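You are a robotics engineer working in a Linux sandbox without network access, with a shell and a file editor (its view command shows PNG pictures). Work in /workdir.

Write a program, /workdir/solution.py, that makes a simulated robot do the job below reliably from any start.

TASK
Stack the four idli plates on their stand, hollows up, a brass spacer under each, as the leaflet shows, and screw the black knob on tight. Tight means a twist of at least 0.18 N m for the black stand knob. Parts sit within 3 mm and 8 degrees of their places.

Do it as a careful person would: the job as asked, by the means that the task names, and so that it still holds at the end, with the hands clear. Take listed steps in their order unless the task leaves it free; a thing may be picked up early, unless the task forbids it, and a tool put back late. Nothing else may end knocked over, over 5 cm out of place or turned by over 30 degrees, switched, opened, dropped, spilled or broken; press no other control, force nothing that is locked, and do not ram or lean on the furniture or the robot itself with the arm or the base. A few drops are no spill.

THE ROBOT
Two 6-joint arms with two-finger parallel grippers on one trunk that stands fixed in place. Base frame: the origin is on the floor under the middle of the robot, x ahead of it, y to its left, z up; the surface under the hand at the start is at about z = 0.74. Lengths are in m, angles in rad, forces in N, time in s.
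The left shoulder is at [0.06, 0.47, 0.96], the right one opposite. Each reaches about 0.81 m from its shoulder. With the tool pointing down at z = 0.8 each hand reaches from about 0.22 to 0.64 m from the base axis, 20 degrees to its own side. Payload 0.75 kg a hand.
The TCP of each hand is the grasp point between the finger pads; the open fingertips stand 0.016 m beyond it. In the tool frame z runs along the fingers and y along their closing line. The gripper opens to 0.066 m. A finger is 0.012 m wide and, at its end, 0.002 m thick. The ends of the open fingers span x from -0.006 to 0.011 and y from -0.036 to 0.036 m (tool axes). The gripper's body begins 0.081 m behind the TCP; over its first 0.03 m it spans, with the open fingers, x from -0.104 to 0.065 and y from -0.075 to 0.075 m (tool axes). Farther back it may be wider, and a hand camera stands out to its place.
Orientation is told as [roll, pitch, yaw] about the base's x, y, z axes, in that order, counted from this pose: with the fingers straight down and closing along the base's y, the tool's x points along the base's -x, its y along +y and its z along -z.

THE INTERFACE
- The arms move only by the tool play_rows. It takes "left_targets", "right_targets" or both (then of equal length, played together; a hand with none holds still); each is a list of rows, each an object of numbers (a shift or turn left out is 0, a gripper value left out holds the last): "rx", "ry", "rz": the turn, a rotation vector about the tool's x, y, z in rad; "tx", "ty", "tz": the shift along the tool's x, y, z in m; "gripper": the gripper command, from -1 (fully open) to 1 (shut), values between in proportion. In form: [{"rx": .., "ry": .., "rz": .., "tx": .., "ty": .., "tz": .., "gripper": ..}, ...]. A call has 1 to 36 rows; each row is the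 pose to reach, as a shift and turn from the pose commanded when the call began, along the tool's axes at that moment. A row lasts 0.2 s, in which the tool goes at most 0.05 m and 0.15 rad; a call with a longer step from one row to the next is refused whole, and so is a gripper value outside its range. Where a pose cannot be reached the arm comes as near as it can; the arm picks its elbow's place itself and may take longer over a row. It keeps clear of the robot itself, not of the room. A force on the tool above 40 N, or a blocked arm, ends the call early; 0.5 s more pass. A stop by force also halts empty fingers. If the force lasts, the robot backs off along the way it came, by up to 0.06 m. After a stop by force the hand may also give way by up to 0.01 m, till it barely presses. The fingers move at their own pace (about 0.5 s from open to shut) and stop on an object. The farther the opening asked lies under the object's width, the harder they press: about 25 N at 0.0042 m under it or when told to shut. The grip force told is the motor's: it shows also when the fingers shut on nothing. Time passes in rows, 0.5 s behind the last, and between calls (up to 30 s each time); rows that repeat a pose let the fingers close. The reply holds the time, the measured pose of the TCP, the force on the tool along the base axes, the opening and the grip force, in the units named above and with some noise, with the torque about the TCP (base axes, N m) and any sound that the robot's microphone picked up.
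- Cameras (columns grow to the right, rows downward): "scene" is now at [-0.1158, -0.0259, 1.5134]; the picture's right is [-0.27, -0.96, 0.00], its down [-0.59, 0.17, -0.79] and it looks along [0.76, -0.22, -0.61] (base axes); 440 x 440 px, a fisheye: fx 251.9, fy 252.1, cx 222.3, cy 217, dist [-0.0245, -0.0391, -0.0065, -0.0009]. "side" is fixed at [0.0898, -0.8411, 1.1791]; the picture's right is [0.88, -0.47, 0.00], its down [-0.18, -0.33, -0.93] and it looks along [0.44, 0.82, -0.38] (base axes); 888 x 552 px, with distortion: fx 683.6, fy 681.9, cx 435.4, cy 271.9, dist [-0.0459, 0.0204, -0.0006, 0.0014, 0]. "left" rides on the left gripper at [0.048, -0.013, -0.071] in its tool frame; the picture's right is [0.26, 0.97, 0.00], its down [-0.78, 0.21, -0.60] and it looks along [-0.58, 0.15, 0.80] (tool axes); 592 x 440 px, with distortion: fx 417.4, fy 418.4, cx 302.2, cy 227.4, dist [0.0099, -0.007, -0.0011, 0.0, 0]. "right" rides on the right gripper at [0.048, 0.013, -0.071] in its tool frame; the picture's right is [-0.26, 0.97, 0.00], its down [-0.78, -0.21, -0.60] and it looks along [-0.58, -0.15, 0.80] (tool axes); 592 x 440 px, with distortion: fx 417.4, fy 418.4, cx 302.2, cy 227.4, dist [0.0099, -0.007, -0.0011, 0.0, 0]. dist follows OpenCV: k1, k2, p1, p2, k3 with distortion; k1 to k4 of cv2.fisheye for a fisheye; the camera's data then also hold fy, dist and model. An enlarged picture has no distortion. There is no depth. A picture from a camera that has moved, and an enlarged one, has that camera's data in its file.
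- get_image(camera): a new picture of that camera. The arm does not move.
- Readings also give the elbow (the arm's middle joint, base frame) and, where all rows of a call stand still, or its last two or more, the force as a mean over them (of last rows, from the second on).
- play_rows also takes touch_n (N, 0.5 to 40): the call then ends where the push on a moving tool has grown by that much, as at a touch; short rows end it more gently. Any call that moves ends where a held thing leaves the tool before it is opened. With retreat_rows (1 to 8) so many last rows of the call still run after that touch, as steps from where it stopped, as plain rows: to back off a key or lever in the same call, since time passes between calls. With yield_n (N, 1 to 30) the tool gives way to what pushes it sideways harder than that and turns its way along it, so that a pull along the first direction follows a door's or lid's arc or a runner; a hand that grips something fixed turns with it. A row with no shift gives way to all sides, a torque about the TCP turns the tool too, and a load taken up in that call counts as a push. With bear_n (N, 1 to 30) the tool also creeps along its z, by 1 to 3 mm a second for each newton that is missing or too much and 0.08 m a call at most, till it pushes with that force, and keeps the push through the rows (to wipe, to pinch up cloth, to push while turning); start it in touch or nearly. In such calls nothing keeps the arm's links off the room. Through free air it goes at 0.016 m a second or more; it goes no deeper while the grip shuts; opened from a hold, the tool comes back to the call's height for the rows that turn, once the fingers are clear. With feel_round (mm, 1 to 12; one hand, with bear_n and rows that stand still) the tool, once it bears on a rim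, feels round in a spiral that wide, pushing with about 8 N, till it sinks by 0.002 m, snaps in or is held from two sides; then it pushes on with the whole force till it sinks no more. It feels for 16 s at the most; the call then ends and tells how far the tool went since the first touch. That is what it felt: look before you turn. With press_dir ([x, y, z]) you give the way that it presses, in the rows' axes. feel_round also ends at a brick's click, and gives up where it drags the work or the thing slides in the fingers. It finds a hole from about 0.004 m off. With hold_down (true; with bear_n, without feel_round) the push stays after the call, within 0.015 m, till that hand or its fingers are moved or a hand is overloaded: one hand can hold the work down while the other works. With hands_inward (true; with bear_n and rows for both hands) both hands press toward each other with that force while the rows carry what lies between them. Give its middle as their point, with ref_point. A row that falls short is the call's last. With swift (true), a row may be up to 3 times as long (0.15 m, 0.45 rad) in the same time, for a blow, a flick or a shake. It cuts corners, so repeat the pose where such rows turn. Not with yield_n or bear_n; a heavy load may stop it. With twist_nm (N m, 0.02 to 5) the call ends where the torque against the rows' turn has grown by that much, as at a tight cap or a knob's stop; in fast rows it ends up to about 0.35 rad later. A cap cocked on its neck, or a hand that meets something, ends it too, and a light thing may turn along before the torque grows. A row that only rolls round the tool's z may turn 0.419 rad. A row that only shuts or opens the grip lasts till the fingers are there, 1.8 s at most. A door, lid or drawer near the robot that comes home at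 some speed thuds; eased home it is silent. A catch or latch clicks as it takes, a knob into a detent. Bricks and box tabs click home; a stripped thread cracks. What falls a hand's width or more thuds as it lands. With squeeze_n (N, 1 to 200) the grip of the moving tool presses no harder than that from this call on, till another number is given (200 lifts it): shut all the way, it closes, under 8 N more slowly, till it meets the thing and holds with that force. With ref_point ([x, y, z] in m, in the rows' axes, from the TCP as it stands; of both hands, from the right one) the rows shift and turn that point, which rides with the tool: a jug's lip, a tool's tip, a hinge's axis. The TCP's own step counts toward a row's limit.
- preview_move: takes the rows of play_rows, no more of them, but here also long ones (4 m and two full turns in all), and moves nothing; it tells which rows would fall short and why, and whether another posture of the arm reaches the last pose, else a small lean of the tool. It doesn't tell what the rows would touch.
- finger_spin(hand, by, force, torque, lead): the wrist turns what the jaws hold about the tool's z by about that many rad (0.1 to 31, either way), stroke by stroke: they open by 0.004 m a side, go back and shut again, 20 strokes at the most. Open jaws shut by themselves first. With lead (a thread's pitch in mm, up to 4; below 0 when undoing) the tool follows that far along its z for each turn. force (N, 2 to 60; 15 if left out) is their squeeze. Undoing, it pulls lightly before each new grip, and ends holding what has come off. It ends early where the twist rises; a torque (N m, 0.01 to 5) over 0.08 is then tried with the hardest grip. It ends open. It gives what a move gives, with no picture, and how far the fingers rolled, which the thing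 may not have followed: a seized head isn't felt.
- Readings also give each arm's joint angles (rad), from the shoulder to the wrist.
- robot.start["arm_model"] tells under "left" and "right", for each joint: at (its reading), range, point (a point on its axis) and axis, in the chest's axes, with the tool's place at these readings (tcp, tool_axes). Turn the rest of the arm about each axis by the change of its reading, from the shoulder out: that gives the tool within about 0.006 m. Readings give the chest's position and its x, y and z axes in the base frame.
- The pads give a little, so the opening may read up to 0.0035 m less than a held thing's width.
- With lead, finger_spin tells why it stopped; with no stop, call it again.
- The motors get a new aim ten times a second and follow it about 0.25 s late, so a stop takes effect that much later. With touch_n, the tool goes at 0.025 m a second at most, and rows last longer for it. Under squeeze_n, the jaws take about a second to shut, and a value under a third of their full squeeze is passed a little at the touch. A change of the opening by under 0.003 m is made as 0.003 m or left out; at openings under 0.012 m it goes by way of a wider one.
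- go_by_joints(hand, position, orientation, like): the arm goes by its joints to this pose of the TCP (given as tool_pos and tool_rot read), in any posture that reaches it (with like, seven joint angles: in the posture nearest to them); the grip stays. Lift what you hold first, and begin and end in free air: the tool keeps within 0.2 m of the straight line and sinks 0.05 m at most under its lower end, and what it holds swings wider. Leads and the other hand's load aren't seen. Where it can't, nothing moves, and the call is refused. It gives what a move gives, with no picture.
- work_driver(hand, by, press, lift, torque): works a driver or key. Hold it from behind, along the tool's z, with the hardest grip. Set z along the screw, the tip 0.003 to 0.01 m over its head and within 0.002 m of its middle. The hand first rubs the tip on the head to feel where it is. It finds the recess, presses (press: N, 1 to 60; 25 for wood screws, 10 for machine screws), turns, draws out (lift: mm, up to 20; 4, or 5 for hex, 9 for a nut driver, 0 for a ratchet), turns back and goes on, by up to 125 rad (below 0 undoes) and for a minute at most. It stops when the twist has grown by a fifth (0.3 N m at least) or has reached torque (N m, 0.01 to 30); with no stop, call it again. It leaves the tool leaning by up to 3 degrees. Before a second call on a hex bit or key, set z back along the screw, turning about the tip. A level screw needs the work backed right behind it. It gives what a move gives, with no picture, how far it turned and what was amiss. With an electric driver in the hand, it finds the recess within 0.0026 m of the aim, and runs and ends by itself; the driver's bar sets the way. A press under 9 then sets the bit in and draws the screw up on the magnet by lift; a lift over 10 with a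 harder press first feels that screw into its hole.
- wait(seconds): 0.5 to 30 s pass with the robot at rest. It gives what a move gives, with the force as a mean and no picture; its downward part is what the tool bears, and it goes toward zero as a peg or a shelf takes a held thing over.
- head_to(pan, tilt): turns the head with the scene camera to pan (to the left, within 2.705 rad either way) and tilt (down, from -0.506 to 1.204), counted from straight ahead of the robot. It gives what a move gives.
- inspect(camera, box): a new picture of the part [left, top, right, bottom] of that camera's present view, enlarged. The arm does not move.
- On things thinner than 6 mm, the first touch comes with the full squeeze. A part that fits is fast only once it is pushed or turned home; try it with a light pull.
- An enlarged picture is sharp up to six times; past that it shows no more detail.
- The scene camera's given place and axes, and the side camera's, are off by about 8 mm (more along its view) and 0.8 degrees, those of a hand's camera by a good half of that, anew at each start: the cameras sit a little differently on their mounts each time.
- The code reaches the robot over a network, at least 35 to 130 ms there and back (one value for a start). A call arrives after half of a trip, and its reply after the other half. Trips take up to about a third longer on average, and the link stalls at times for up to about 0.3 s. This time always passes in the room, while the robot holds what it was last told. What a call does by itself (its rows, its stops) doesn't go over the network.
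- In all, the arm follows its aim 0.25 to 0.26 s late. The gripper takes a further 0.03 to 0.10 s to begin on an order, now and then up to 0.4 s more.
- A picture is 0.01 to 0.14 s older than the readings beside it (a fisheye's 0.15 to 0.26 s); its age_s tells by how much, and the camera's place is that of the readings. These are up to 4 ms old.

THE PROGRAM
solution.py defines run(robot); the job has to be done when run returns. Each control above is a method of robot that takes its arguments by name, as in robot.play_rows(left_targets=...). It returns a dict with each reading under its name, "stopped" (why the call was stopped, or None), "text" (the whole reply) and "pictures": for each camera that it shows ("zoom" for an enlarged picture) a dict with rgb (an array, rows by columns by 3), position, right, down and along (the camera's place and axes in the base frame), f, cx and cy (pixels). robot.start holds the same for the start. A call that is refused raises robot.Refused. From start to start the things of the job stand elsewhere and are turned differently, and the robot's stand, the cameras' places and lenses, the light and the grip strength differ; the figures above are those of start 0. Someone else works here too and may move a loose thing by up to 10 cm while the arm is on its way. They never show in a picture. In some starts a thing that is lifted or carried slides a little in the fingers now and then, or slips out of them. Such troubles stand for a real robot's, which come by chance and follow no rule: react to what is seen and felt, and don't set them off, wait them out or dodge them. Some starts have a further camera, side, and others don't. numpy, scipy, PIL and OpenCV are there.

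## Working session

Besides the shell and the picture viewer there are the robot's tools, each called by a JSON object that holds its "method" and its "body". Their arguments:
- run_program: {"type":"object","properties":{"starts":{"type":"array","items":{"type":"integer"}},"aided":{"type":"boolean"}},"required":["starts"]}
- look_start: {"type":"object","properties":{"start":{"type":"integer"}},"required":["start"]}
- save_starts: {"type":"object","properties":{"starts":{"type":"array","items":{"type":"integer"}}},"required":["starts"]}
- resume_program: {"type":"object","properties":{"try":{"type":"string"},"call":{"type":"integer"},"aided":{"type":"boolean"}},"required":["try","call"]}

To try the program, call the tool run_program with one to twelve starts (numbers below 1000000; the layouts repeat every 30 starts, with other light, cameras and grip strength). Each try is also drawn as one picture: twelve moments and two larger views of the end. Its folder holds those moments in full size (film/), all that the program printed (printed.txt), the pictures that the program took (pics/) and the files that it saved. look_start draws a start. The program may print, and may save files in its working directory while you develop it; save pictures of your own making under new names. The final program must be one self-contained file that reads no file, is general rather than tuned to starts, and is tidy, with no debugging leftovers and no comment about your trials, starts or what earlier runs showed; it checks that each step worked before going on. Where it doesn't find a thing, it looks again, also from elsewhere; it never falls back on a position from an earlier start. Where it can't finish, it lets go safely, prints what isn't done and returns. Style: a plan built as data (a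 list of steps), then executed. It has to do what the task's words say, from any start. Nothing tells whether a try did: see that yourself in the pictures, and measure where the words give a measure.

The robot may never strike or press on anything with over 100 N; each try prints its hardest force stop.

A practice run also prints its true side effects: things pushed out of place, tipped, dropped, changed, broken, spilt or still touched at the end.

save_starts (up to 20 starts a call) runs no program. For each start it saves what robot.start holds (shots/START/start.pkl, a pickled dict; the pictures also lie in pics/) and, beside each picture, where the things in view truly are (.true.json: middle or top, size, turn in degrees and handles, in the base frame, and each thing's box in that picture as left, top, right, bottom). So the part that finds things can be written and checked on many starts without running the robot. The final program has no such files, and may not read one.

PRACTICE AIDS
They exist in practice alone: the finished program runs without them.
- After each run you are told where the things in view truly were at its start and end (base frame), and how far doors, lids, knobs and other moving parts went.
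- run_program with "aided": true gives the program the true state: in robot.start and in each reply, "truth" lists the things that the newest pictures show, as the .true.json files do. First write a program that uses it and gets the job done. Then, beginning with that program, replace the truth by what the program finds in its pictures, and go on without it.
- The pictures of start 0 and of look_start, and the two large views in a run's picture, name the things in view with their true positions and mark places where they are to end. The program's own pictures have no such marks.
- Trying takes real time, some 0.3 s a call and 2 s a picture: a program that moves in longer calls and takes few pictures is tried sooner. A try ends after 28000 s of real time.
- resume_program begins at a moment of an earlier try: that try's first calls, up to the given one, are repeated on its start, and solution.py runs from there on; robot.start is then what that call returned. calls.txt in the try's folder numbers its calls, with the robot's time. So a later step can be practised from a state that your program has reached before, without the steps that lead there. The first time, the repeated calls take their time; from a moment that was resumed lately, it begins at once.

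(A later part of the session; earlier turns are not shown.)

View /workdir/runs/068_start126/film.png

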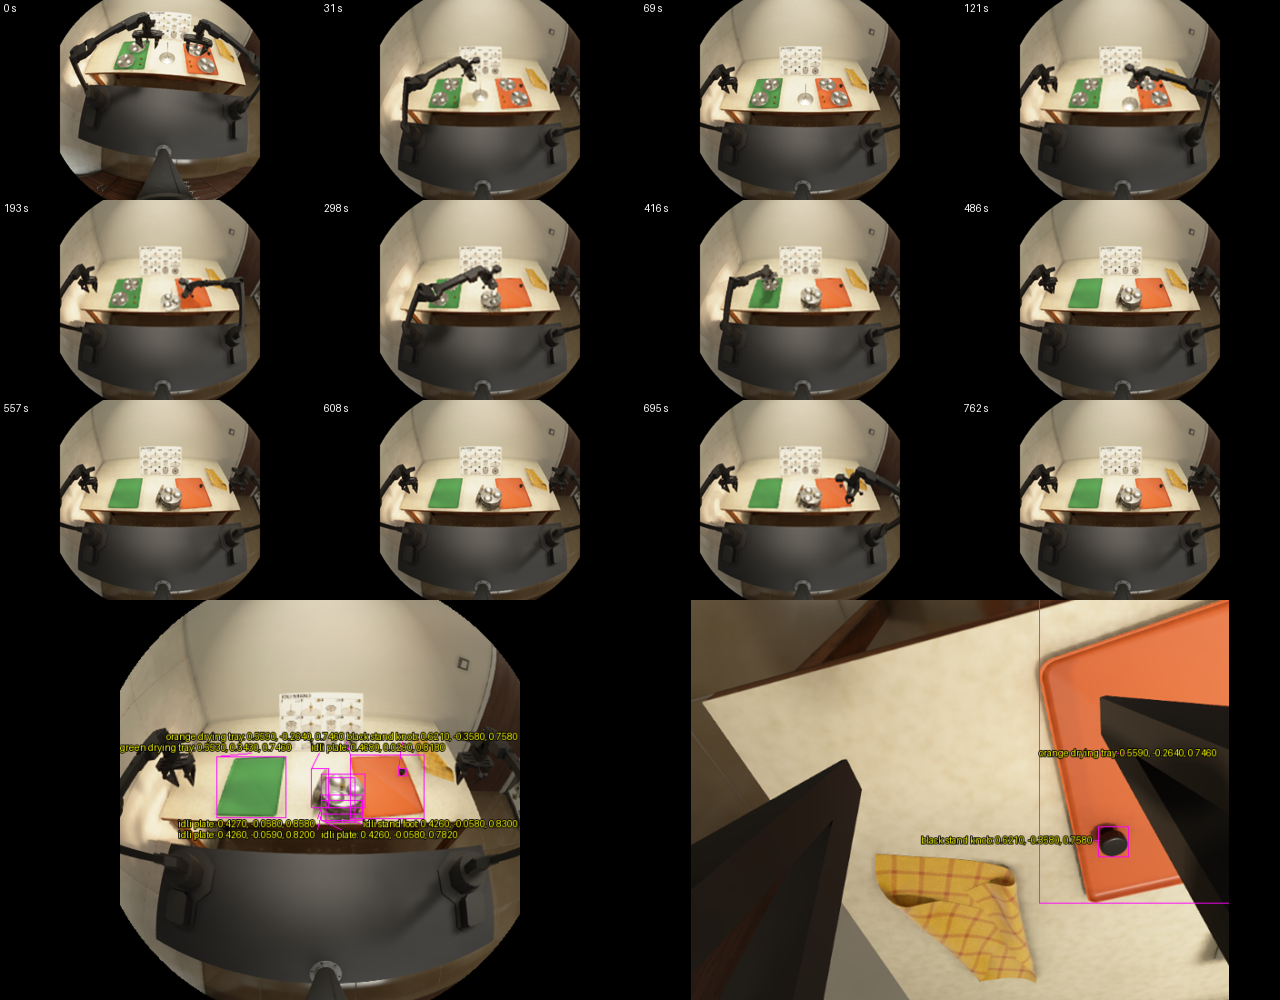

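```bash
cd /workdir; awk '$1>=400 && $1<=530' runs/068_start126/log.txt | cut -c1-200; grep -n "" runs/068_start126/calls.txt | sed -n 430,512p | cut -c1-200
```

```text
403 top plate [ 0.1 -0.8 -0.5] [-0.1  -0.13] 0.42 12
404 top spacer [ 0.6 -0.7 -0.5] 0.8152
404 ===== put plate 4 on the rod 404.8
408 rod [431.5 -58.9] [0.  0.8 0.9] 0.9438777
410 look plate [-0.5 -0.  -0.2] [0.01 0.05] 12
410 grip 4.32 24.97 40
412 close [0.1 0.3 0.3] 0.9583 0.02
417 settle [ 0.1 -0.1  0.9]
418 width 0.0182
420 held [-0.1  0.1 -0. ] [ 0.49 -0.36 -0.  ] 1 0.0182
421   vents [-0.1 -0.1 -0. ] [ 0.08 -0.51 -2.29] 4
422 STOPPED stopped in row 14 (left hand): the held thing left the tool; the commanded pose is now the measured one
422 TROUBLE put plate 4 on the rod stopped in row 14 (left hand): the held thing left the tool; the commanded pose is now the measured one 
440 survey [429.8 -58.9 740. ] [('plate', array([525.7, 129. ]), 12), ('knob', array([ 624.5, -359.4]), 1.0)]
442 top plate [  0.8  -0.5 -37.6] [ 0.19 -0.13] 0.05 12
444 top plate [  0.5   0.5 -37.2] [ 0.09 -0.22] 0.15 12
446 top plate [  0.9   0.1 -37.2] [ 0.23 -0.26] 0.1 12
448 top plate [0.9 0.1 1.1] [ 0.17 -0.22] 0.17 12
449 top spacer [ 0.3  0.9 -0.6] 0.7826
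449 stagger 0.47
452 top plate [ 0.8 -0.7 -0.4] [-0.11 -0.12] 0.81 12
453 top spacer [ 0.1  0.  -1.9] 0.7826
457 rod [431.4 -58.9] [0.  0.6 0.5] 0.9467805
459 look plate [ 3.   0.6 -2.7] [ 0.04 -1.3 ] 9
459 grip 4.163 32.62 20
461 close [0.4 0.2 0.3] 0.9306 1.33
475 settle [-0.7 -0.7  0.3]
476 width 0.0182
478 held [ 0.5  0.1 -0.6] [ 0.19  0.16 -0.  ] 0.8871 0.0182
479   vents [ 0.5 -0.1 -0.5] [-0.21  0.29 -4.19] 4
480 STOPPED stopped in row 14 (left hand): the held thing left the tool; the commanded pose is now the measured one
480 TROUBLE put plate 4 on the rod stopped in row 14 (left hand): the held thing left the tool; the commanded pose is now the measured one 
503 survey [429.3 -58.9 740. ] [('knob', array([ 624.5, -359.4]), 1.0)]
505 top plate [  0.9   0.5 -37. ] [ 0.13 -0.23] -5.66 12
507 top plate [  0.2   0.2 -37.4] [ 0.25 -0.15] -5.59 11
509 top plate [  1.1   0.  -36.6] [ 0.16 -0.29] -5.7 12
511 top plate [1.  0.1 0.9] [ 0.11 -0.2 ] -5.6 12
512 top spacer [ 0.6  0.8 -0.3] 0.8152
514 below (5.35, 4)
514 stagger -4.88
516 top plate [0.  0.2 1. ] [ 0.13 -0.25] -4.96 12
517 top spacer [ 0.4  0.8 -0.4] 0.8152
519 close [-0.6  0.   0.1] 0.8261 0.35
523 settle [-0.2 -0.   0.9]
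524 width 0.0189
529 top plate [0.1 1.5 1. ] [ 0.14 -0.26] -0.14 12
530 top spacer [1.6 1.4 0.5] 0.8152
530 stagger -0.14
430:430 434.6 s inspect
431:431 434.7 s inspect
432:432 435.2 s inspect
433:433 435.3 s inspect
434:434 435.6 s inspect
435:435 435.9 s inspect
436:436 436.2 s inspect
437:437 436.5 s inspect
438:438 437.0 s inspect
439:439 437.2 s inspect
440:440 437.4 s inspect
441:441 440.1 s play_rows
442:442 440.1 s inspect
443:443 441.5 s play_rows
444:444 441.6 s inspect
445:445 443.8 s play_rows
446:446 443.9 s inspect
447:447 445.4 s play_rows
448:448 445.4 s inspect
449:449 445.5 s inspect
450:450 448.0 s play_rows
451:451 451.1 s play_rows
452:452 451.2 s inspect
453:453 451.3 s inspect
454:454 452.7 s play_rows
455:455 452.8 s inspect
456:456 455.1 s play_rows
457:457 455.2 s inspect
458:458 458.4 s play_rows
459:459 458.5 s get_image
460:460 460.9 s play_rows
461:461 460.9 s inspect
462:462 461.9 s play_rows
463:463 463.1 s play_rows
464:464 463.9 s play_rows
465:465 464.6 s play_rows
466:466 465.4 s play_rows
467:467 466.1 s play_rows
468:468 466.9 s play_rows
469:469 467.7 s play_rows
470:470 468.4 s play_rows
471:471 469.3 s play_rows
472:472 470.1 s play_rows
473:473 470.8 s play_rows
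474:474 471.6 s play_rows
475:475 472.3 s play_rows
476:476 473.7 s play_rows
477:477 475.3 s play_rows
478:478 475.3 s inspect
479:479 475.4 s get_image
480:480 479.4 s play_rows
481:481 480.5 s play_rows
482:482 484.1 s play_rows
483:483 484.9 s play_rows
484:484 485.9 s head_to
485:485 485.9 s get_image
486:486 486.0 s get_image
487:487 486.1 s inspect
488:488 486.1 s inspect
489:489 486.2 s inspect
490:490 486.7 s inspect
491:491 486.8 s inspect
492:492 487.1 s inspect
493:493 487.3 s inspect
494:494 487.6 s inspect
495:495 487.8 s inspect
496:496 488.2 s inspect
497:497 488.5 s inspect
498:498 488.8 s inspect
499:499 489.1 s inspect
500:500 489.3 s inspect
501:501 489.6 s inspect
502:502 489.8 s inspect
503:503 490.1 s inspect
504:504 492.7 s play_rows
505:505 492.8 s inspect
506:506 494.2 s play_rows
507:507 494.2 s inspect
508:508 496.4 s play_rows
509:509 496.5 s inspect
510:510 497.9 s play_rows
511:511 497.9 s inspect
512:512 498.1 s inspect
```

```bash
cd /workdir; sed -n 1,460p src/60_job.py
```

```text
# ---------------------------------------------------------------- the job

ORDER = ['spacer', 'plate'] * 4 + ['knob']                   # what goes on the rod, from below
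WIDTH = {'spacer': 2 * SPACER_RADIUS, 'plate': 2 * HUB_RADIUS, 'knob': 2 * KNOB_RADIUS}
SEATS = TABLE + BOSS_TOP + np.cumsum([0] + [HEIGHT[kind] for kind in ORDER])
TIP = TABLE + ROD_TOP
CRUISE = TIP + 0.07                      # the TCP's height for passing over the rod
BESIDE = 0.22                            # how far from the rod a hand passes the stack at any height
GRIP_HEIGHT = {'spacer': 0.0095, 'plate': HUB_HEIGHT - 0.0013, 'knob': 0.0225}
GRIP_POINT = {'spacer': np.array([0.0033, 0, 0.011]), 'plate': np.array([0.0033, 0, 0.011]),
              'knob': np.array([0.0005, 0, 0.009])}
ENTRY = {'spacer': 0.0065, 'plate': 0.0065, 'knob': 0.004}      # so far below the rod's tip, a thing has gone on
SCREW_POINT = np.array([0.0, 0.0, 0.003])
ROD_POINT = np.array([0.003, 0, 0.008])
ROD_ROOM = 0.118                         # how much rod may stand above the grip of a tilted hand
TILTS = -38 * DEG, 45 * DEG              # between these the hand's body stays off the table
PROFILE = {'spacer': [(SPACER_RADIUS, 0)], 'plate': [(HUB_RADIUS, 0)], 'knob': KNOB_STEM + KNOB_HEAD}
TUMBLES = {'spacer': (UP, math.pi), 'plate': (-UP, 12 * DEG), 'knob': (UP, math.pi)}      # an axis, and leans from it
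FEEL = [0.0009 * toward(k * THIRD) for k in (0, 1, 2, 0.5, 1.5, 2.5)]      # where to try beside the rod's tip as seen
AIM_TWIST, ENOUGH_TWIST = 0.39, 0.28     # as read, with the wrist's own friction; the task asks for 0.18 N m


def need(condition, complaint):
    if not condition:
        raise Trouble(complaint)


def level_of(count):
    """The height of the top plate's underside with so many things on the rod, or the foot's if there is no plate."""
    return SEATS[2 * (count // 2) - 1] if count >= 2 else TABLE


def upright_tilt(held):
    """The tilt of the hand at which a held thing stands upright."""
    return math.atan2(-held.axis[0], -held.axis[2])


class Job:
    def __init__(self, robot):
        self.body = Body(robot)
        self.arms = list(self.body.arms.values())
        self.head = Head(self.body)
        self.calibrated = False
        self.pan = 0.0                   # where the head looks from
        self.count = 0                   # how many things are on the rod
        self.unsure = False              # whether one more may have got on
        self.loose = []                  # the things still to be put on, as last seen
        self.doubted = []                # where a thing seemed to stand, but a nearer look did not bear it out
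        self.missed = []                 # the grips that did not work: the thing's place and the tool's axes
        self.stand = None                # the middle of the foot's underside
        self.viewer = None               # the arm whose view of the stand holds at present
        self.rise = 0.0                  # how much higher than it is that arm sees the rod's tip
        self.yaw = self.due_yaw = 0.0    # how the top plate is turned, and how it should be
        self.table_view = self.foot = None
        self.area = None                 # the corners of the part of the table where the things lay at first
        self.feel = itertools.cycle(FEEL)

    # Getting about

    def park(self, *arms):
        self.body.play({arm: arm.track(arm.over(arm.chain.shoulder + [0.26, 0, 0.07], hand_frame(0, 0), CRUISE))
                        for arm in arms or self.arms})

    def other(self, arm):
        return self.arms[1 - self.arms.index(arm)]

    def make_way(self, arm):
        if abs(arm.pose()[0][1] - arm.chain.shoulder[1]) > 0.05:
            self.park(arm)

    def route(self, arm, p, R):
        """Waypoints to a pose: low over the table, or over the rod's height if the hand passes near the stand."""
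        if self.stand is not None:
            low = arm.over(p, R, TRAY + 0.08)
            poses = [arm.pose(q) for q in arm.track(low)]
            room = BESIDE if arm.held else 0.15
            if all(np.linalg.norm(flat(p - self.stand)) > room and self.clear_of_stand(p, R) for p, R in poses):
                return low
        return arm.over(p, R, CRUISE)

    def has_route(self, arm, p, R):
        try:
            return bool(arm.track(self.route(arm, p, R)))
        except Trouble:
            return False

    def travel(self, arm, p, R, **options):
        """Moves an arm to a pose, with the other arm out of the way."""
        self.make_way(self.other(arm))
        arm.go(*self.route(arm, p, R), **options)

    def viewpoint(self, arm, target, aside, elevation, distance):
        """A pose to look at a target from: flatter or steeper than asked where the reach needs it, and
        farther where the stand is in the way."""
        for farther, flatter in itertools.product(np.arange(0, 0.3, 0.05), np.r_[0:35:4, -8, -16, -24] * DEG):
            p, R = arm.viewpoint(target, arm.bearing(target) + aside, elevation - flatter, distance + farther)
            q = arm.joints_for(p, R)
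            if q is not None and q[2] > 0.6 and self.clear_of_stand(p, R):
                if farther: log('farther', farther)
                return p, R
        raise Trouble(f'the {arm.side} arm cannot get a view of {np.round(target, 2)}')

    def clear_of_stand(self, p, R):
        """Whether the hand, taken as a row of balls, keeps off the rod and the plates on it."""
        return self.stand is None or all(
            math.hypot(max(np.linalg.norm((p - back * R[:, 2] - self.stand)[:2]) - radius, 0),
                       max(p[2] - back * R[2, 2] - top, 0)) > size
            for back, size in ((0, 0.05), (0.05, 0.07), (0.1, 0.11), (0.2, 0.06))
            for radius, top in ((PLATE_RADIUS, SEATS[self.count]), (0, TIP)))

    def least_tilt(self, arm, target, aside, point, tilts=range(30, 71, 5), bend=0.6):
        """Tool axes, tilted as little as the reach allows, with which a point of the tool gets to target."""
        for tilt in tilts:
            R = hand_frame(arm.bearing(target) + aside, tilt * DEG)
            q = arm.joints_for(target - R @ point, R)
            if q is not None and q[2] > (bend if tilt else 0.3):
                return R
        raise Trouble(f'the {arm.side} arm cannot reach the stand')

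    def nearest_arm(self, place):
        return min(self.arms, key=lambda arm: np.linalg.norm(arm.chain.shoulder - place))

    @property
    def tip(self):
        return np.r_[self.stand[:2], TIP + self.rise]

    # Finding things

    def find_stand(self, eye, top):
        """The stand in a view of the table, by its foot or its top plate. Returns whether it was found."""
        for level in sorted({level_of(self.count + self.unsure), level_of(self.count)}, reverse=True):
            for thing in eye.gather(top, 'plate' if level > TABLE else 'foot', level):
                if thing.seen_height > level - 0.012 and not thing.leans:
                    self.foot, self.stand = thing, np.r_[thing.base[:2], TABLE]
                    return True
        return False

    def on_rod(self, kind, eye, point):
        """Whether what an eye sees at a point may be one of the things on the rod."""
        rod = np.array([np.r_[self.stand[:2], z + MIDDLE[kind]] for z in SEATS[:self.count + 1]])
        return np.linalg.norm(np.cross(rod - eye, unit(point - eye)), axis=1).min() < 0.012

    def find_loose(self, eye, top, kind):
        """The things of a kind in a view of the table that stand upright and are not on the rod."""
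        things = (thing for thing in eye.gather(top, kind, TRAY) if not self.on_rod(kind, thing.eye, thing.at(MIDDLE[kind]))
                  and (kind == 'plate' or all(np.linalg.norm(thing.base - place) > 0.005 for place in self.doubted)))
        return list(itertools.islice(things, ORDER[self.count:].count(kind)))

    def other_views(self):
        """Views of the table from the hands, for what the head does not see."""
        for arm in self.arms:
            for x, y in ((0.42, 0.3), (0.42, 0.85), (0.6, 0.5)):
                target = np.array([x, y * arm.chain.shoulder[1], TABLE])
                self.travel(arm, *self.viewpoint(arm, target, 0, 55 * DEG, 0.42), opening=OPEN)
                yield arm, arm.table()

    def survey(self):
        self.viewer = None
        self.park()
        self.head.aim(self.pan, 0.9)
        self.table_view = self.head.table()
        if not self.find_stand(self.head, self.table_view):
            need(any(self.find_stand(*view) for view in self.other_views()), 'the stand is nowhere to be seen')
            self.foot = None
            self.park()
        self.loose = [thing for kind in HEIGHT for thing in self.find_loose(self.head, self.table_view, kind)]
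        log('survey', mm(self.stand), [(t.kind, mm(t.base[:2]), round(t.quality, 2)) for t in self.loose])

    def choose(self, kind):
        """The next loose thing of a kind: none that lies under another, one that leans first, then the right
        side, and the nearer one first. Missing ones are looked for, and stood up if they have tumbled."""
        for _ in range(4):
            things, stray = [thing for thing in self.loose if thing.kind == kind], None
            if len(things) < ORDER[self.count:].count(kind):
                stray = self.find_stray(self.head, self.table_view, kind)
            for view in () if things or stray else self.other_views():
                things = self.find_loose(*view, kind)
                self.loose += things
                stray = None if things else self.find_stray(*view, kind)
                if things or stray:
                    break
            if stray is None:
                break
            self.stand_up(*stray)
        need(things, f'no loose {kind} is to be seen')
        uppermost = [thing for thing in things
                     if all(other.seen_height <= thing.seen_height for other in things
                            if np.linalg.norm(other.base - thing.base) < 1.8 * RADIUS[kind])]
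        return min(uppermost, key=lambda thing: (not thing.leans, thing.base[1] > 0, thing.base[0]))

    def calibrate(self):
        """Each arm looks at the plates on its side from several places, and so learns how far its readings are off."""
        plates, mounts = {}, {}
        for arm in self.arms:
            own = sorted((thing for thing in self.loose if thing.kind == 'plate' and self.nearest_arm(thing.base) is arm),
                         key=lambda thing: np.linalg.norm(thing.base - arm.chain.shoulder))
            need(own, f'no plate is to be seen on the {arm.side}')
            plates[arm], mounts[arm], arm.sightings = (own[0], own[:2][-1]), [], []
        self.area = [extreme([thing.base[:2] for thing in self.loose], 0) for extreme in (np.min, np.max)]
        for k, aside, elevation, distance in ((0, 0, 56, 0.26), (0, 0.7, 48, 0.22), (0, -0.7, 48, 0.22),
                                              (1, 0, 32, 0.24), (1, 0, 55, 0.22)):
            self.body.play({arm: arm.track([self.viewpoint(arm, plates[arm][k].at(PLATE_FACE), aside * arm.chain.sign,
                                                           elevation * DEG, distance)]) for arm in self.arms}, OPEN)
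            for arm in self.arms:
                view = arm.look()
                mount, plate = arm.note_fingers(view), find_plate(view, plates[arm][k].base, 0.06)
                if mount is not None:
                    mounts[arm].append(mount)
                if plate is not None:
                    arm.note_plate(view, plate, k, TRAY)
        pairs = []
        for arm in self.arms:
            need(mounts[arm] and len(arm.sightings) >= 4, f'the {arm.side} camera did not make out its fingers or the plates')
            arm.finger_mount = np.median(mounts[arm], 0)
            arm.mount = arm.finger_mount.copy()
            misfit = arm.learn()
            log('learn', arm.side, misfit, dg(arm.offsets), len(mounts[arm]), len(arm.sightings))
            need(misfit < 20, f'the views of the {arm.side} camera do not agree')
            for q, base, _, k, _ in arm.sightings:
                eye, R = arm.camera(*arm.pose(q))
                pairs.append((arm, Thing('plate', eye + R @ base), plates[arm][k]))
        if self.foot is not None:
            self.body.play({arm: arm.track(arm.over(*self.viewpoint(arm, self.stand + 0.08 * UP, 0, 35 * DEG, 0.33), 0.9))
                            for arm in self.arms})
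            feet = [(arm, find_outline(arm.look(), 'foot', self.stand, [0.06, 0.06, 0]), self.foot) for arm in self.arms]
            pairs += [pair for pair in feet if pair[1].quality > 0.5]
            log('feet', [pair[1].quality for pair in feet])
        misfit = self.head.agree(pairs)
        log('agree', misfit, mm(self.head.mount[:3]), dg(self.head.mount[3:]), [dg(a.offsets[0]) for a in self.arms])
        need(misfit < 15, 'the head and the hands do not see things in the same places')
        self.calibrated = True

    # The stand

    def see_stack(self, arm, count, turned=False):
        """Looks whether the stand carries so many things, each in its seat. Returns the top one as seen,
        or None. With turned, the top plate is new or has just been turned on the rod."""
        low = level_of(count)
        for aside in (0, 0.5, -0.5):
            base = np.r_[self.stand[:2], low]
            self.travel(arm, *self.viewpoint(arm, np.r_[base[:2], (low + TIP) / 2], aside, 40 * DEG, 0.22 + 0.55 * (TIP - low)),
                        opening=OPEN)
            if count < 2:
                top = seen = find_outline(arm.look(ball(base, 0.09)), 'foot', base, [0.025, 0.025, 0.006])
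                log('foot', mm(seen.base - base), seen.quality)
                if seen.quality < 0.5:
                    continue
            else:
                top = seen = find_plate(arm.look(ball(base, 0.1)), base, 0.03)
                if seen is not None: log('top plate', mm(seen.base - base), dg(seen.axis[:2]), dg(wrap(seen.yaw - self.due_yaw, THIRD)), seen.quality)
                if seen is None or abs(seen.base[2] - low) > 0.007 or lean_of(seen.axis) > 6 * DEG:
                    continue
            if count % 2:
                kind, base = ORDER[count - 1], seen.base + (SEATS[count - 1] - low) * UP
                play = 0.004 * (kind == 'knob')
                reach = [0.002, 0.002, 0.004 + play] if count > 1 else [0.007, 0.007, 0.004]
                axes = LEVEL if kind == 'knob' else frame_of(seen.axis)
                top = find_outline(arm.look(ball(base + MIDDLE[kind] * UP, 0.03)), kind, base + play * UP, reach, axes)
                top.gap = top.base[2] - base[2]
                log('top', kind, mm(top.base - base), top.quality)
                if top.quality < 0.45 or abs(top.gap - play) > 0.005 + play:
                    continue
            if count >= 2:
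                self.due_yaw += 0 if turned else wrap(seen.yaw - self.yaw, THIRD)
                self.yaw = seen.yaw
            self.stand, self.viewer = np.r_[seen.base[:2], TABLE], arm
            self.rise = seen.base[2] - low - 0.001 * (count < 2)
            return top
        return None

    def find_tip(self, arm):
        """Takes the bearing of the rod's tip from two sides."""
        need(self.viewer is arm or self.see_stack(arm, self.count), 'the stand is not as it was')
        guess, point = self.tip, np.array([-0.012, 0, 0.05])
        for sides in ((-0.55, 0.55), (0.75, -0.2), (-0.75, 0.25)):
            views = []
            for aside in sides:
                R = self.least_tilt(arm, guess + 0.02 * UP, aside, point)
                arm.go(*arm.over(guess - R @ point, R, TIP + 0.03))
                views.append(arm.look(ball(guess - 0.008 * UP, 0.024)))
            rod = find_rod(views, guess, min(0.025, TIP - SEATS[self.count] - 0.004), [0.007, 0.007, 0.002])
            log('rod', mm(rod.base[:2]), mm(rod.base - guess), rod.quality)
            if rod.quality > 0.55:
                self.stand, self.rise = np.r_[rod.base[:2], TABLE], (rod.base[2] + guess[2]) / 2 - TIP
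                return
            need(self.stand_is_still_there(), 'the stand has been moved')
        raise Trouble("the rod's tip is not where it should be")

    def stand_is_still_there(self):
        """Whether the head sees the rims of the foot and the plates about as well here as anywhere near."""
        view = self.head.look(ball(self.stand + 0.03 * UP, 0.16))
        rims = [(FOOT_RADIUS, FOOT_RIM)] + [(PLATE_RADIUS, z - TABLE + PLATE_FACE) for z in SEATS[1:self.count:2]]
        edges = np.vstack([near_edges(view, self.stand, LEVEL, r, z, 30) for r, z in rims])
        shifts = grid([0.11, 0.11, 0], 0.002)
        scores = shift_scores(view, view.tones, edges, shifts, 0.0014 * view.pixels_per_metre(self.stand), 0.12)
        here = scores[np.linalg.norm(shifts, axis=1) < 0.009].max()
        log('still', here, scores.max(), mm(shifts[scores.argmax()][:2]))
        return here > 0.8 * scores.max()

    def better_place(self):
        """A free place for the stand that both arms reach well, or None if it is well enough where it is."""
        room = free_room(self.table_view, self.stand, SEATS[self.count] - TABLE)
        spots = np.vstack([self.stand, self.table_view.points[room > FOOT_RADIUS + 0.008]])
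        room = np.r_[0.1, room[room > FOOT_RADIUS + 0.008]]
        left, right = (np.linalg.norm((spots - arm.chain.shoulder)[:, :2], axis=1) for arm in self.arms)
        cost = (10 * np.maximum(right - 0.525, 0) + 5 * np.maximum(left - 0.61, 0)
                + 0.3 * np.linalg.norm(spots - self.stand, axis=1) + 3 * np.maximum(0.1 - room, 0))
        log('place', mm(self.stand), mm(spots[cost.argmin()]), cost[0], cost.min(), left[cost.argmin()], right[cost.argmin()])
        return spots[cost.argmin()] if cost[0] > cost.min() + 0.15 else None

    def bring_stand(self):
        """Takes the stand by its rod to where both arms reach over it: lifted a little, or slid if plates weigh it down."""
        goal = self.better_place() if self.count < 7 else None
        if goal is None:
            return
        arm = self.nearest_arm(self.stand)
        self.find_tip(arm)
        grip = self.tip - 0.028 * UP
        R = self.least_tilt(arm, grip + 0.04 * UP, 0, ROD_POINT)
        self.viewer = None
        arm.go(*arm.over(grip - R @ ROD_POINT - 0.045 * toward(heading_of(R)), R, TIP + 0.03), opening=0.045)
        arm.go((grip - R @ ROD_POINT, R), step=0.015)
        arm.settle(ROD_POINT, grip, R, 0.001, 0.003)
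        arm.stay(3, 0)
        log('rod width', arm.opening, dg(math.acos(-R[2, 2])))
        need(arm.opening > 0.002, 'the fingers missed the rod')
        lift = (0.032 if self.count < 2 else 0.014) * UP
        p, R = arm.pose()
        arm.go((p + lift, R), step=0.008)
        log('lifted', mm(arm.pose()[0] - p), self.body.now[arm.side + '_force'])
        p, R = arm.pose()
        try:
            arm.go((p + flat(goal - arm.point(ROD_POINT)), R), step=0.01, hold=2)
        finally:
            log('carried', mm(arm.pose()[0] - p), dg(turn_of(arm.pose()[1] @ R.T)), self.body.now[arm.side + '_force'])
            p, R = arm.pose()
            arm.go((p - lift, R), step=0.004, hold=1)
        arm.stay(2, 0.045)
        self.stand = np.r_[arm.point(ROD_POINT)[:2], TABLE]
        p, R = arm.pose()
        arm.go((p - 0.06 * toward(heading_of(R)) + 0.01 * UP, R), step=0.02)
        need(self.see_stack(arm, self.count), 'the stand is not where it was set down')
        log('set down', mm(self.stand - goal))
        need(np.linalg.norm(self.stand - goal) < 0.02, 'the stand is not where it should be')

    # Taking a thing up

    def crowding(self, thing, p, R):
        """By how much, in all, the open fingers and the hand come too near to other things."""
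        half = WIDTH[thing.kind] / 2 + 0.007
        fingers = np.array([[x, s * (half + 0.003 + 0.43 * back), FINGER_END - back] for s in (1, -1)
                            for back in (0, 0.01, 0.02, 0.04) for x in (-0.002 - 0.3 * back, 0.009 + 0.21 * back)])
        others = [(t.base, RADIUS[t.kind], t.base[2] + HEIGHT[t.kind]) for t in self.loose
                  if np.linalg.norm(t.base - thing.base) > 0.012]
        others += [(self.stand, PLATE_RADIUS, SEATS[self.count]), (self.stand, 0.02, 2.0)]
        return sum(max(0.012 - np.maximum(np.linalg.norm((points - base)[:, :2], axis=1) - radius, points[:, 2] - top).min(), 0)
                   for points in (p + fingers @ R.T, p + HAND @ R.T) for base, radius, top in others)

    def misses(self, thing, R):
        """How many grips with about this closing line have failed on the thing."""
        return sum((S[:, 1] @ R[:, 1]) ** 8 for base, S in self.missed if np.linalg.norm(base - thing.base) < 0.008)

    def placing_axes(self, arm, held):
        """Tool axes that set a held thing upright over the rod, a plate turned against the one below."""
        R = frame_of(hand_frame(0, 0) @ held.axis).T @ hand_frame(0, 0)
        swing = arm.bearing(self.tip) - heading_of(R)
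        if held.kind == 'plate' and self.count > 1:
            swing += wrap(self.due_yaw + THIRD / 2 - azimuth_of((R @ held.axes)[:, 0]) - swing, THIRD)
        return turn(UP * swing) @ R

    def choose_grip(self, arm, thing):
        """The tool's axes for taking a thing such that it can be put on the rod as well."""
        point, options = GRIP_POINT[thing.kind], []
        for tilt in (0, 12, 25, 41) if thing.kind == 'knob' else (25, 33, 41, 50):
            for aside in np.arange(-150, 151, 10) * DEG:
                R = frame_of(thing.axis) @ hand_frame(arm.bearing(thing.base) + aside, tilt * DEG)
                p = thing.at(GRIP_HEIGHT[thing.kind]) - R @ point
                held = thing.in_hand(p, R)
                S = self.placing_axes(arm, held)
                options.append((0.12 * tilt + 0.5 * abs(aside) + 2 * wrap(heading_of(S) - arm.bearing(self.tip)) ** 2
                                + arm.strain((p, R), (p + 0.05 * UP, R), (self.tip + 0.025 * UP - S @ held.base, S))
                                + 400 * self.crowding(thing, p, R) + 3 * self.misses(thing, R), R))
        cost, R = min(options, key=lambda option: option[0])
        log('grip', cost, dg(math.acos(-R[2, 2])), dg(wrap(heading_of(R) - arm.bearing(thing.base))))
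        need(cost < math.inf, f'the {thing.kind} is out of reach')
        return R

    def look_at(self, arm, thing):
        """A loose thing as the hand's camera sees it from a little way off."""
        for aside in (0, 0.6):
            self.travel(arm, *self.viewpoint(arm, thing.at(MIDDLE[thing.kind]), aside, 50 * DEG, 0.22), opening=OPEN)
            if thing.kind == 'plate':
                seen = find_loose_plate(arm.look(), thing.base, 0.04)
            else:
                seen = find_outline(arm.look(ball(thing.base, 0.04)), thing.kind, thing.base, [0.012, 0.012, 0.005])
            if seen is not None: log('look', thing.kind, mm(seen.base - thing.base), dg(seen.axis[:2]), seen.quality)
            if seen is not None and seen.quality > 0.6:
                return seen
        self.doubted.append(thing.base)
        raise Trouble(f'the {thing.kind} does not stand where it seemed to')

    def look_closely(self, arm, thing):
        """A thing just ahead of the fingers, or between them."""
        view = arm.look(ball(thing.at(GRIP_HEIGHT[thing.kind]), 0.025))
        if thing.tumbled:
            seen = find_tumbled([view], thing.kind, thing.centre, [0.004, 0.004, 0], thing.axis, 0)
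        else:
            seen = find_outline(view, thing.kind, thing.base, [0.005, 0.005, 0.002], thing.axes)
        log('close', mm(seen.base - thing.base), seen.quality, dg(lean_of(seen.axis)))
        need(seen.quality > (0.25 if thing.tumbled else 0.45), f'the {thing.kind} is not before the fingers')
        return seen

    def shut_on(self, arm, thing):
        arm.stay(3, 0)
        log('width', arm.opening)
        need(-0.005 < arm.opening - WIDTH[thing.kind] < 0.002, f'the fingers did not close on the {thing.kind}')

    def grasp(self, arm, thing, R, way=UP, deeper=0.0):
        """Comes at a thing from above, or from another way, and grips it. Returns the thing as last seen."""
        point = GRIP_POINT[thing.kind]
        self.missed.append((thing.base, R))      # until it has worked
        arm.go(*self.route(arm, thing.at(GRIP_HEIGHT[thing.kind]) + 0.03 * way - R @ point, R),
               opening=WIDTH[thing.kind] + 0.014)
        thing = self.look_closely(arm, thing)
        grip = thing.at(GRIP_HEIGHT[thing.kind] - deeper)
        arm.go((grip + 0.012 * way - R @ point, R), step=0.01)
        arm.settle(point, grip + 0.012 * way, R, 0.002, 0.004)
        arm.go((grip - R @ point, R), step=0.004)
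        miss = arm.settle(point, grip, R, 0.0009, 0.0009)
        log('settle', mm(miss))
        need(np.linalg.norm(miss) < 0.003, f'the fingers do not get to the {thing.kind}')
        self.shut_on(arm, thing)
        self.missed.pop()
        return thing

    def lift(self, arm, thing):
        """Lifts a thing that the fingers have shut on."""
        p, R = arm.pose()
        arm.held, arm.origin = thing.in_hand(p, R), thing
        arm.held.base[1] = 0
        arm.go((p + 0.05 * UP, R), step=0.012)

    def pick(self, arm, thing):
        seen = self.look_at(arm, thing)
        seen = self.grasp(arm, seen, self.choose_grip(arm, seen))
        self.loose.remove(thing)
        self.lift(arm, seen)
        if seen.kind != 'knob':          # the knob's wall mirrors the tray; it shows well only over the stack
            self.see_held(arm)

    def see_held(self, arm):
        """Looks how the held thing sits in the fingers now."""
        kind, (p, R) = arm.held.kind, arm.pose()
        base, axes = p + R @ arm.held.base, R @ arm.held.axes
        view = arm.look(ball(base + GRIP_HEIGHT[kind] * axes[:, 2], 0.027))
        seen = find_outline(view, kind, base, [0.008] * 3, axes, 0.03 if kind == 'knob' else 0.1)
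        log('held', mm(R.T @ (seen.base - base)), dg(turn_of(seen.axes @ axes.T)), seen.quality, arm.opening)
        need(seen.quality > 0.5, f'the {kind} has slid in the fingers')
        if kind == 'plate':
            seen = find_turn(arm.look(), seen) or seen
```

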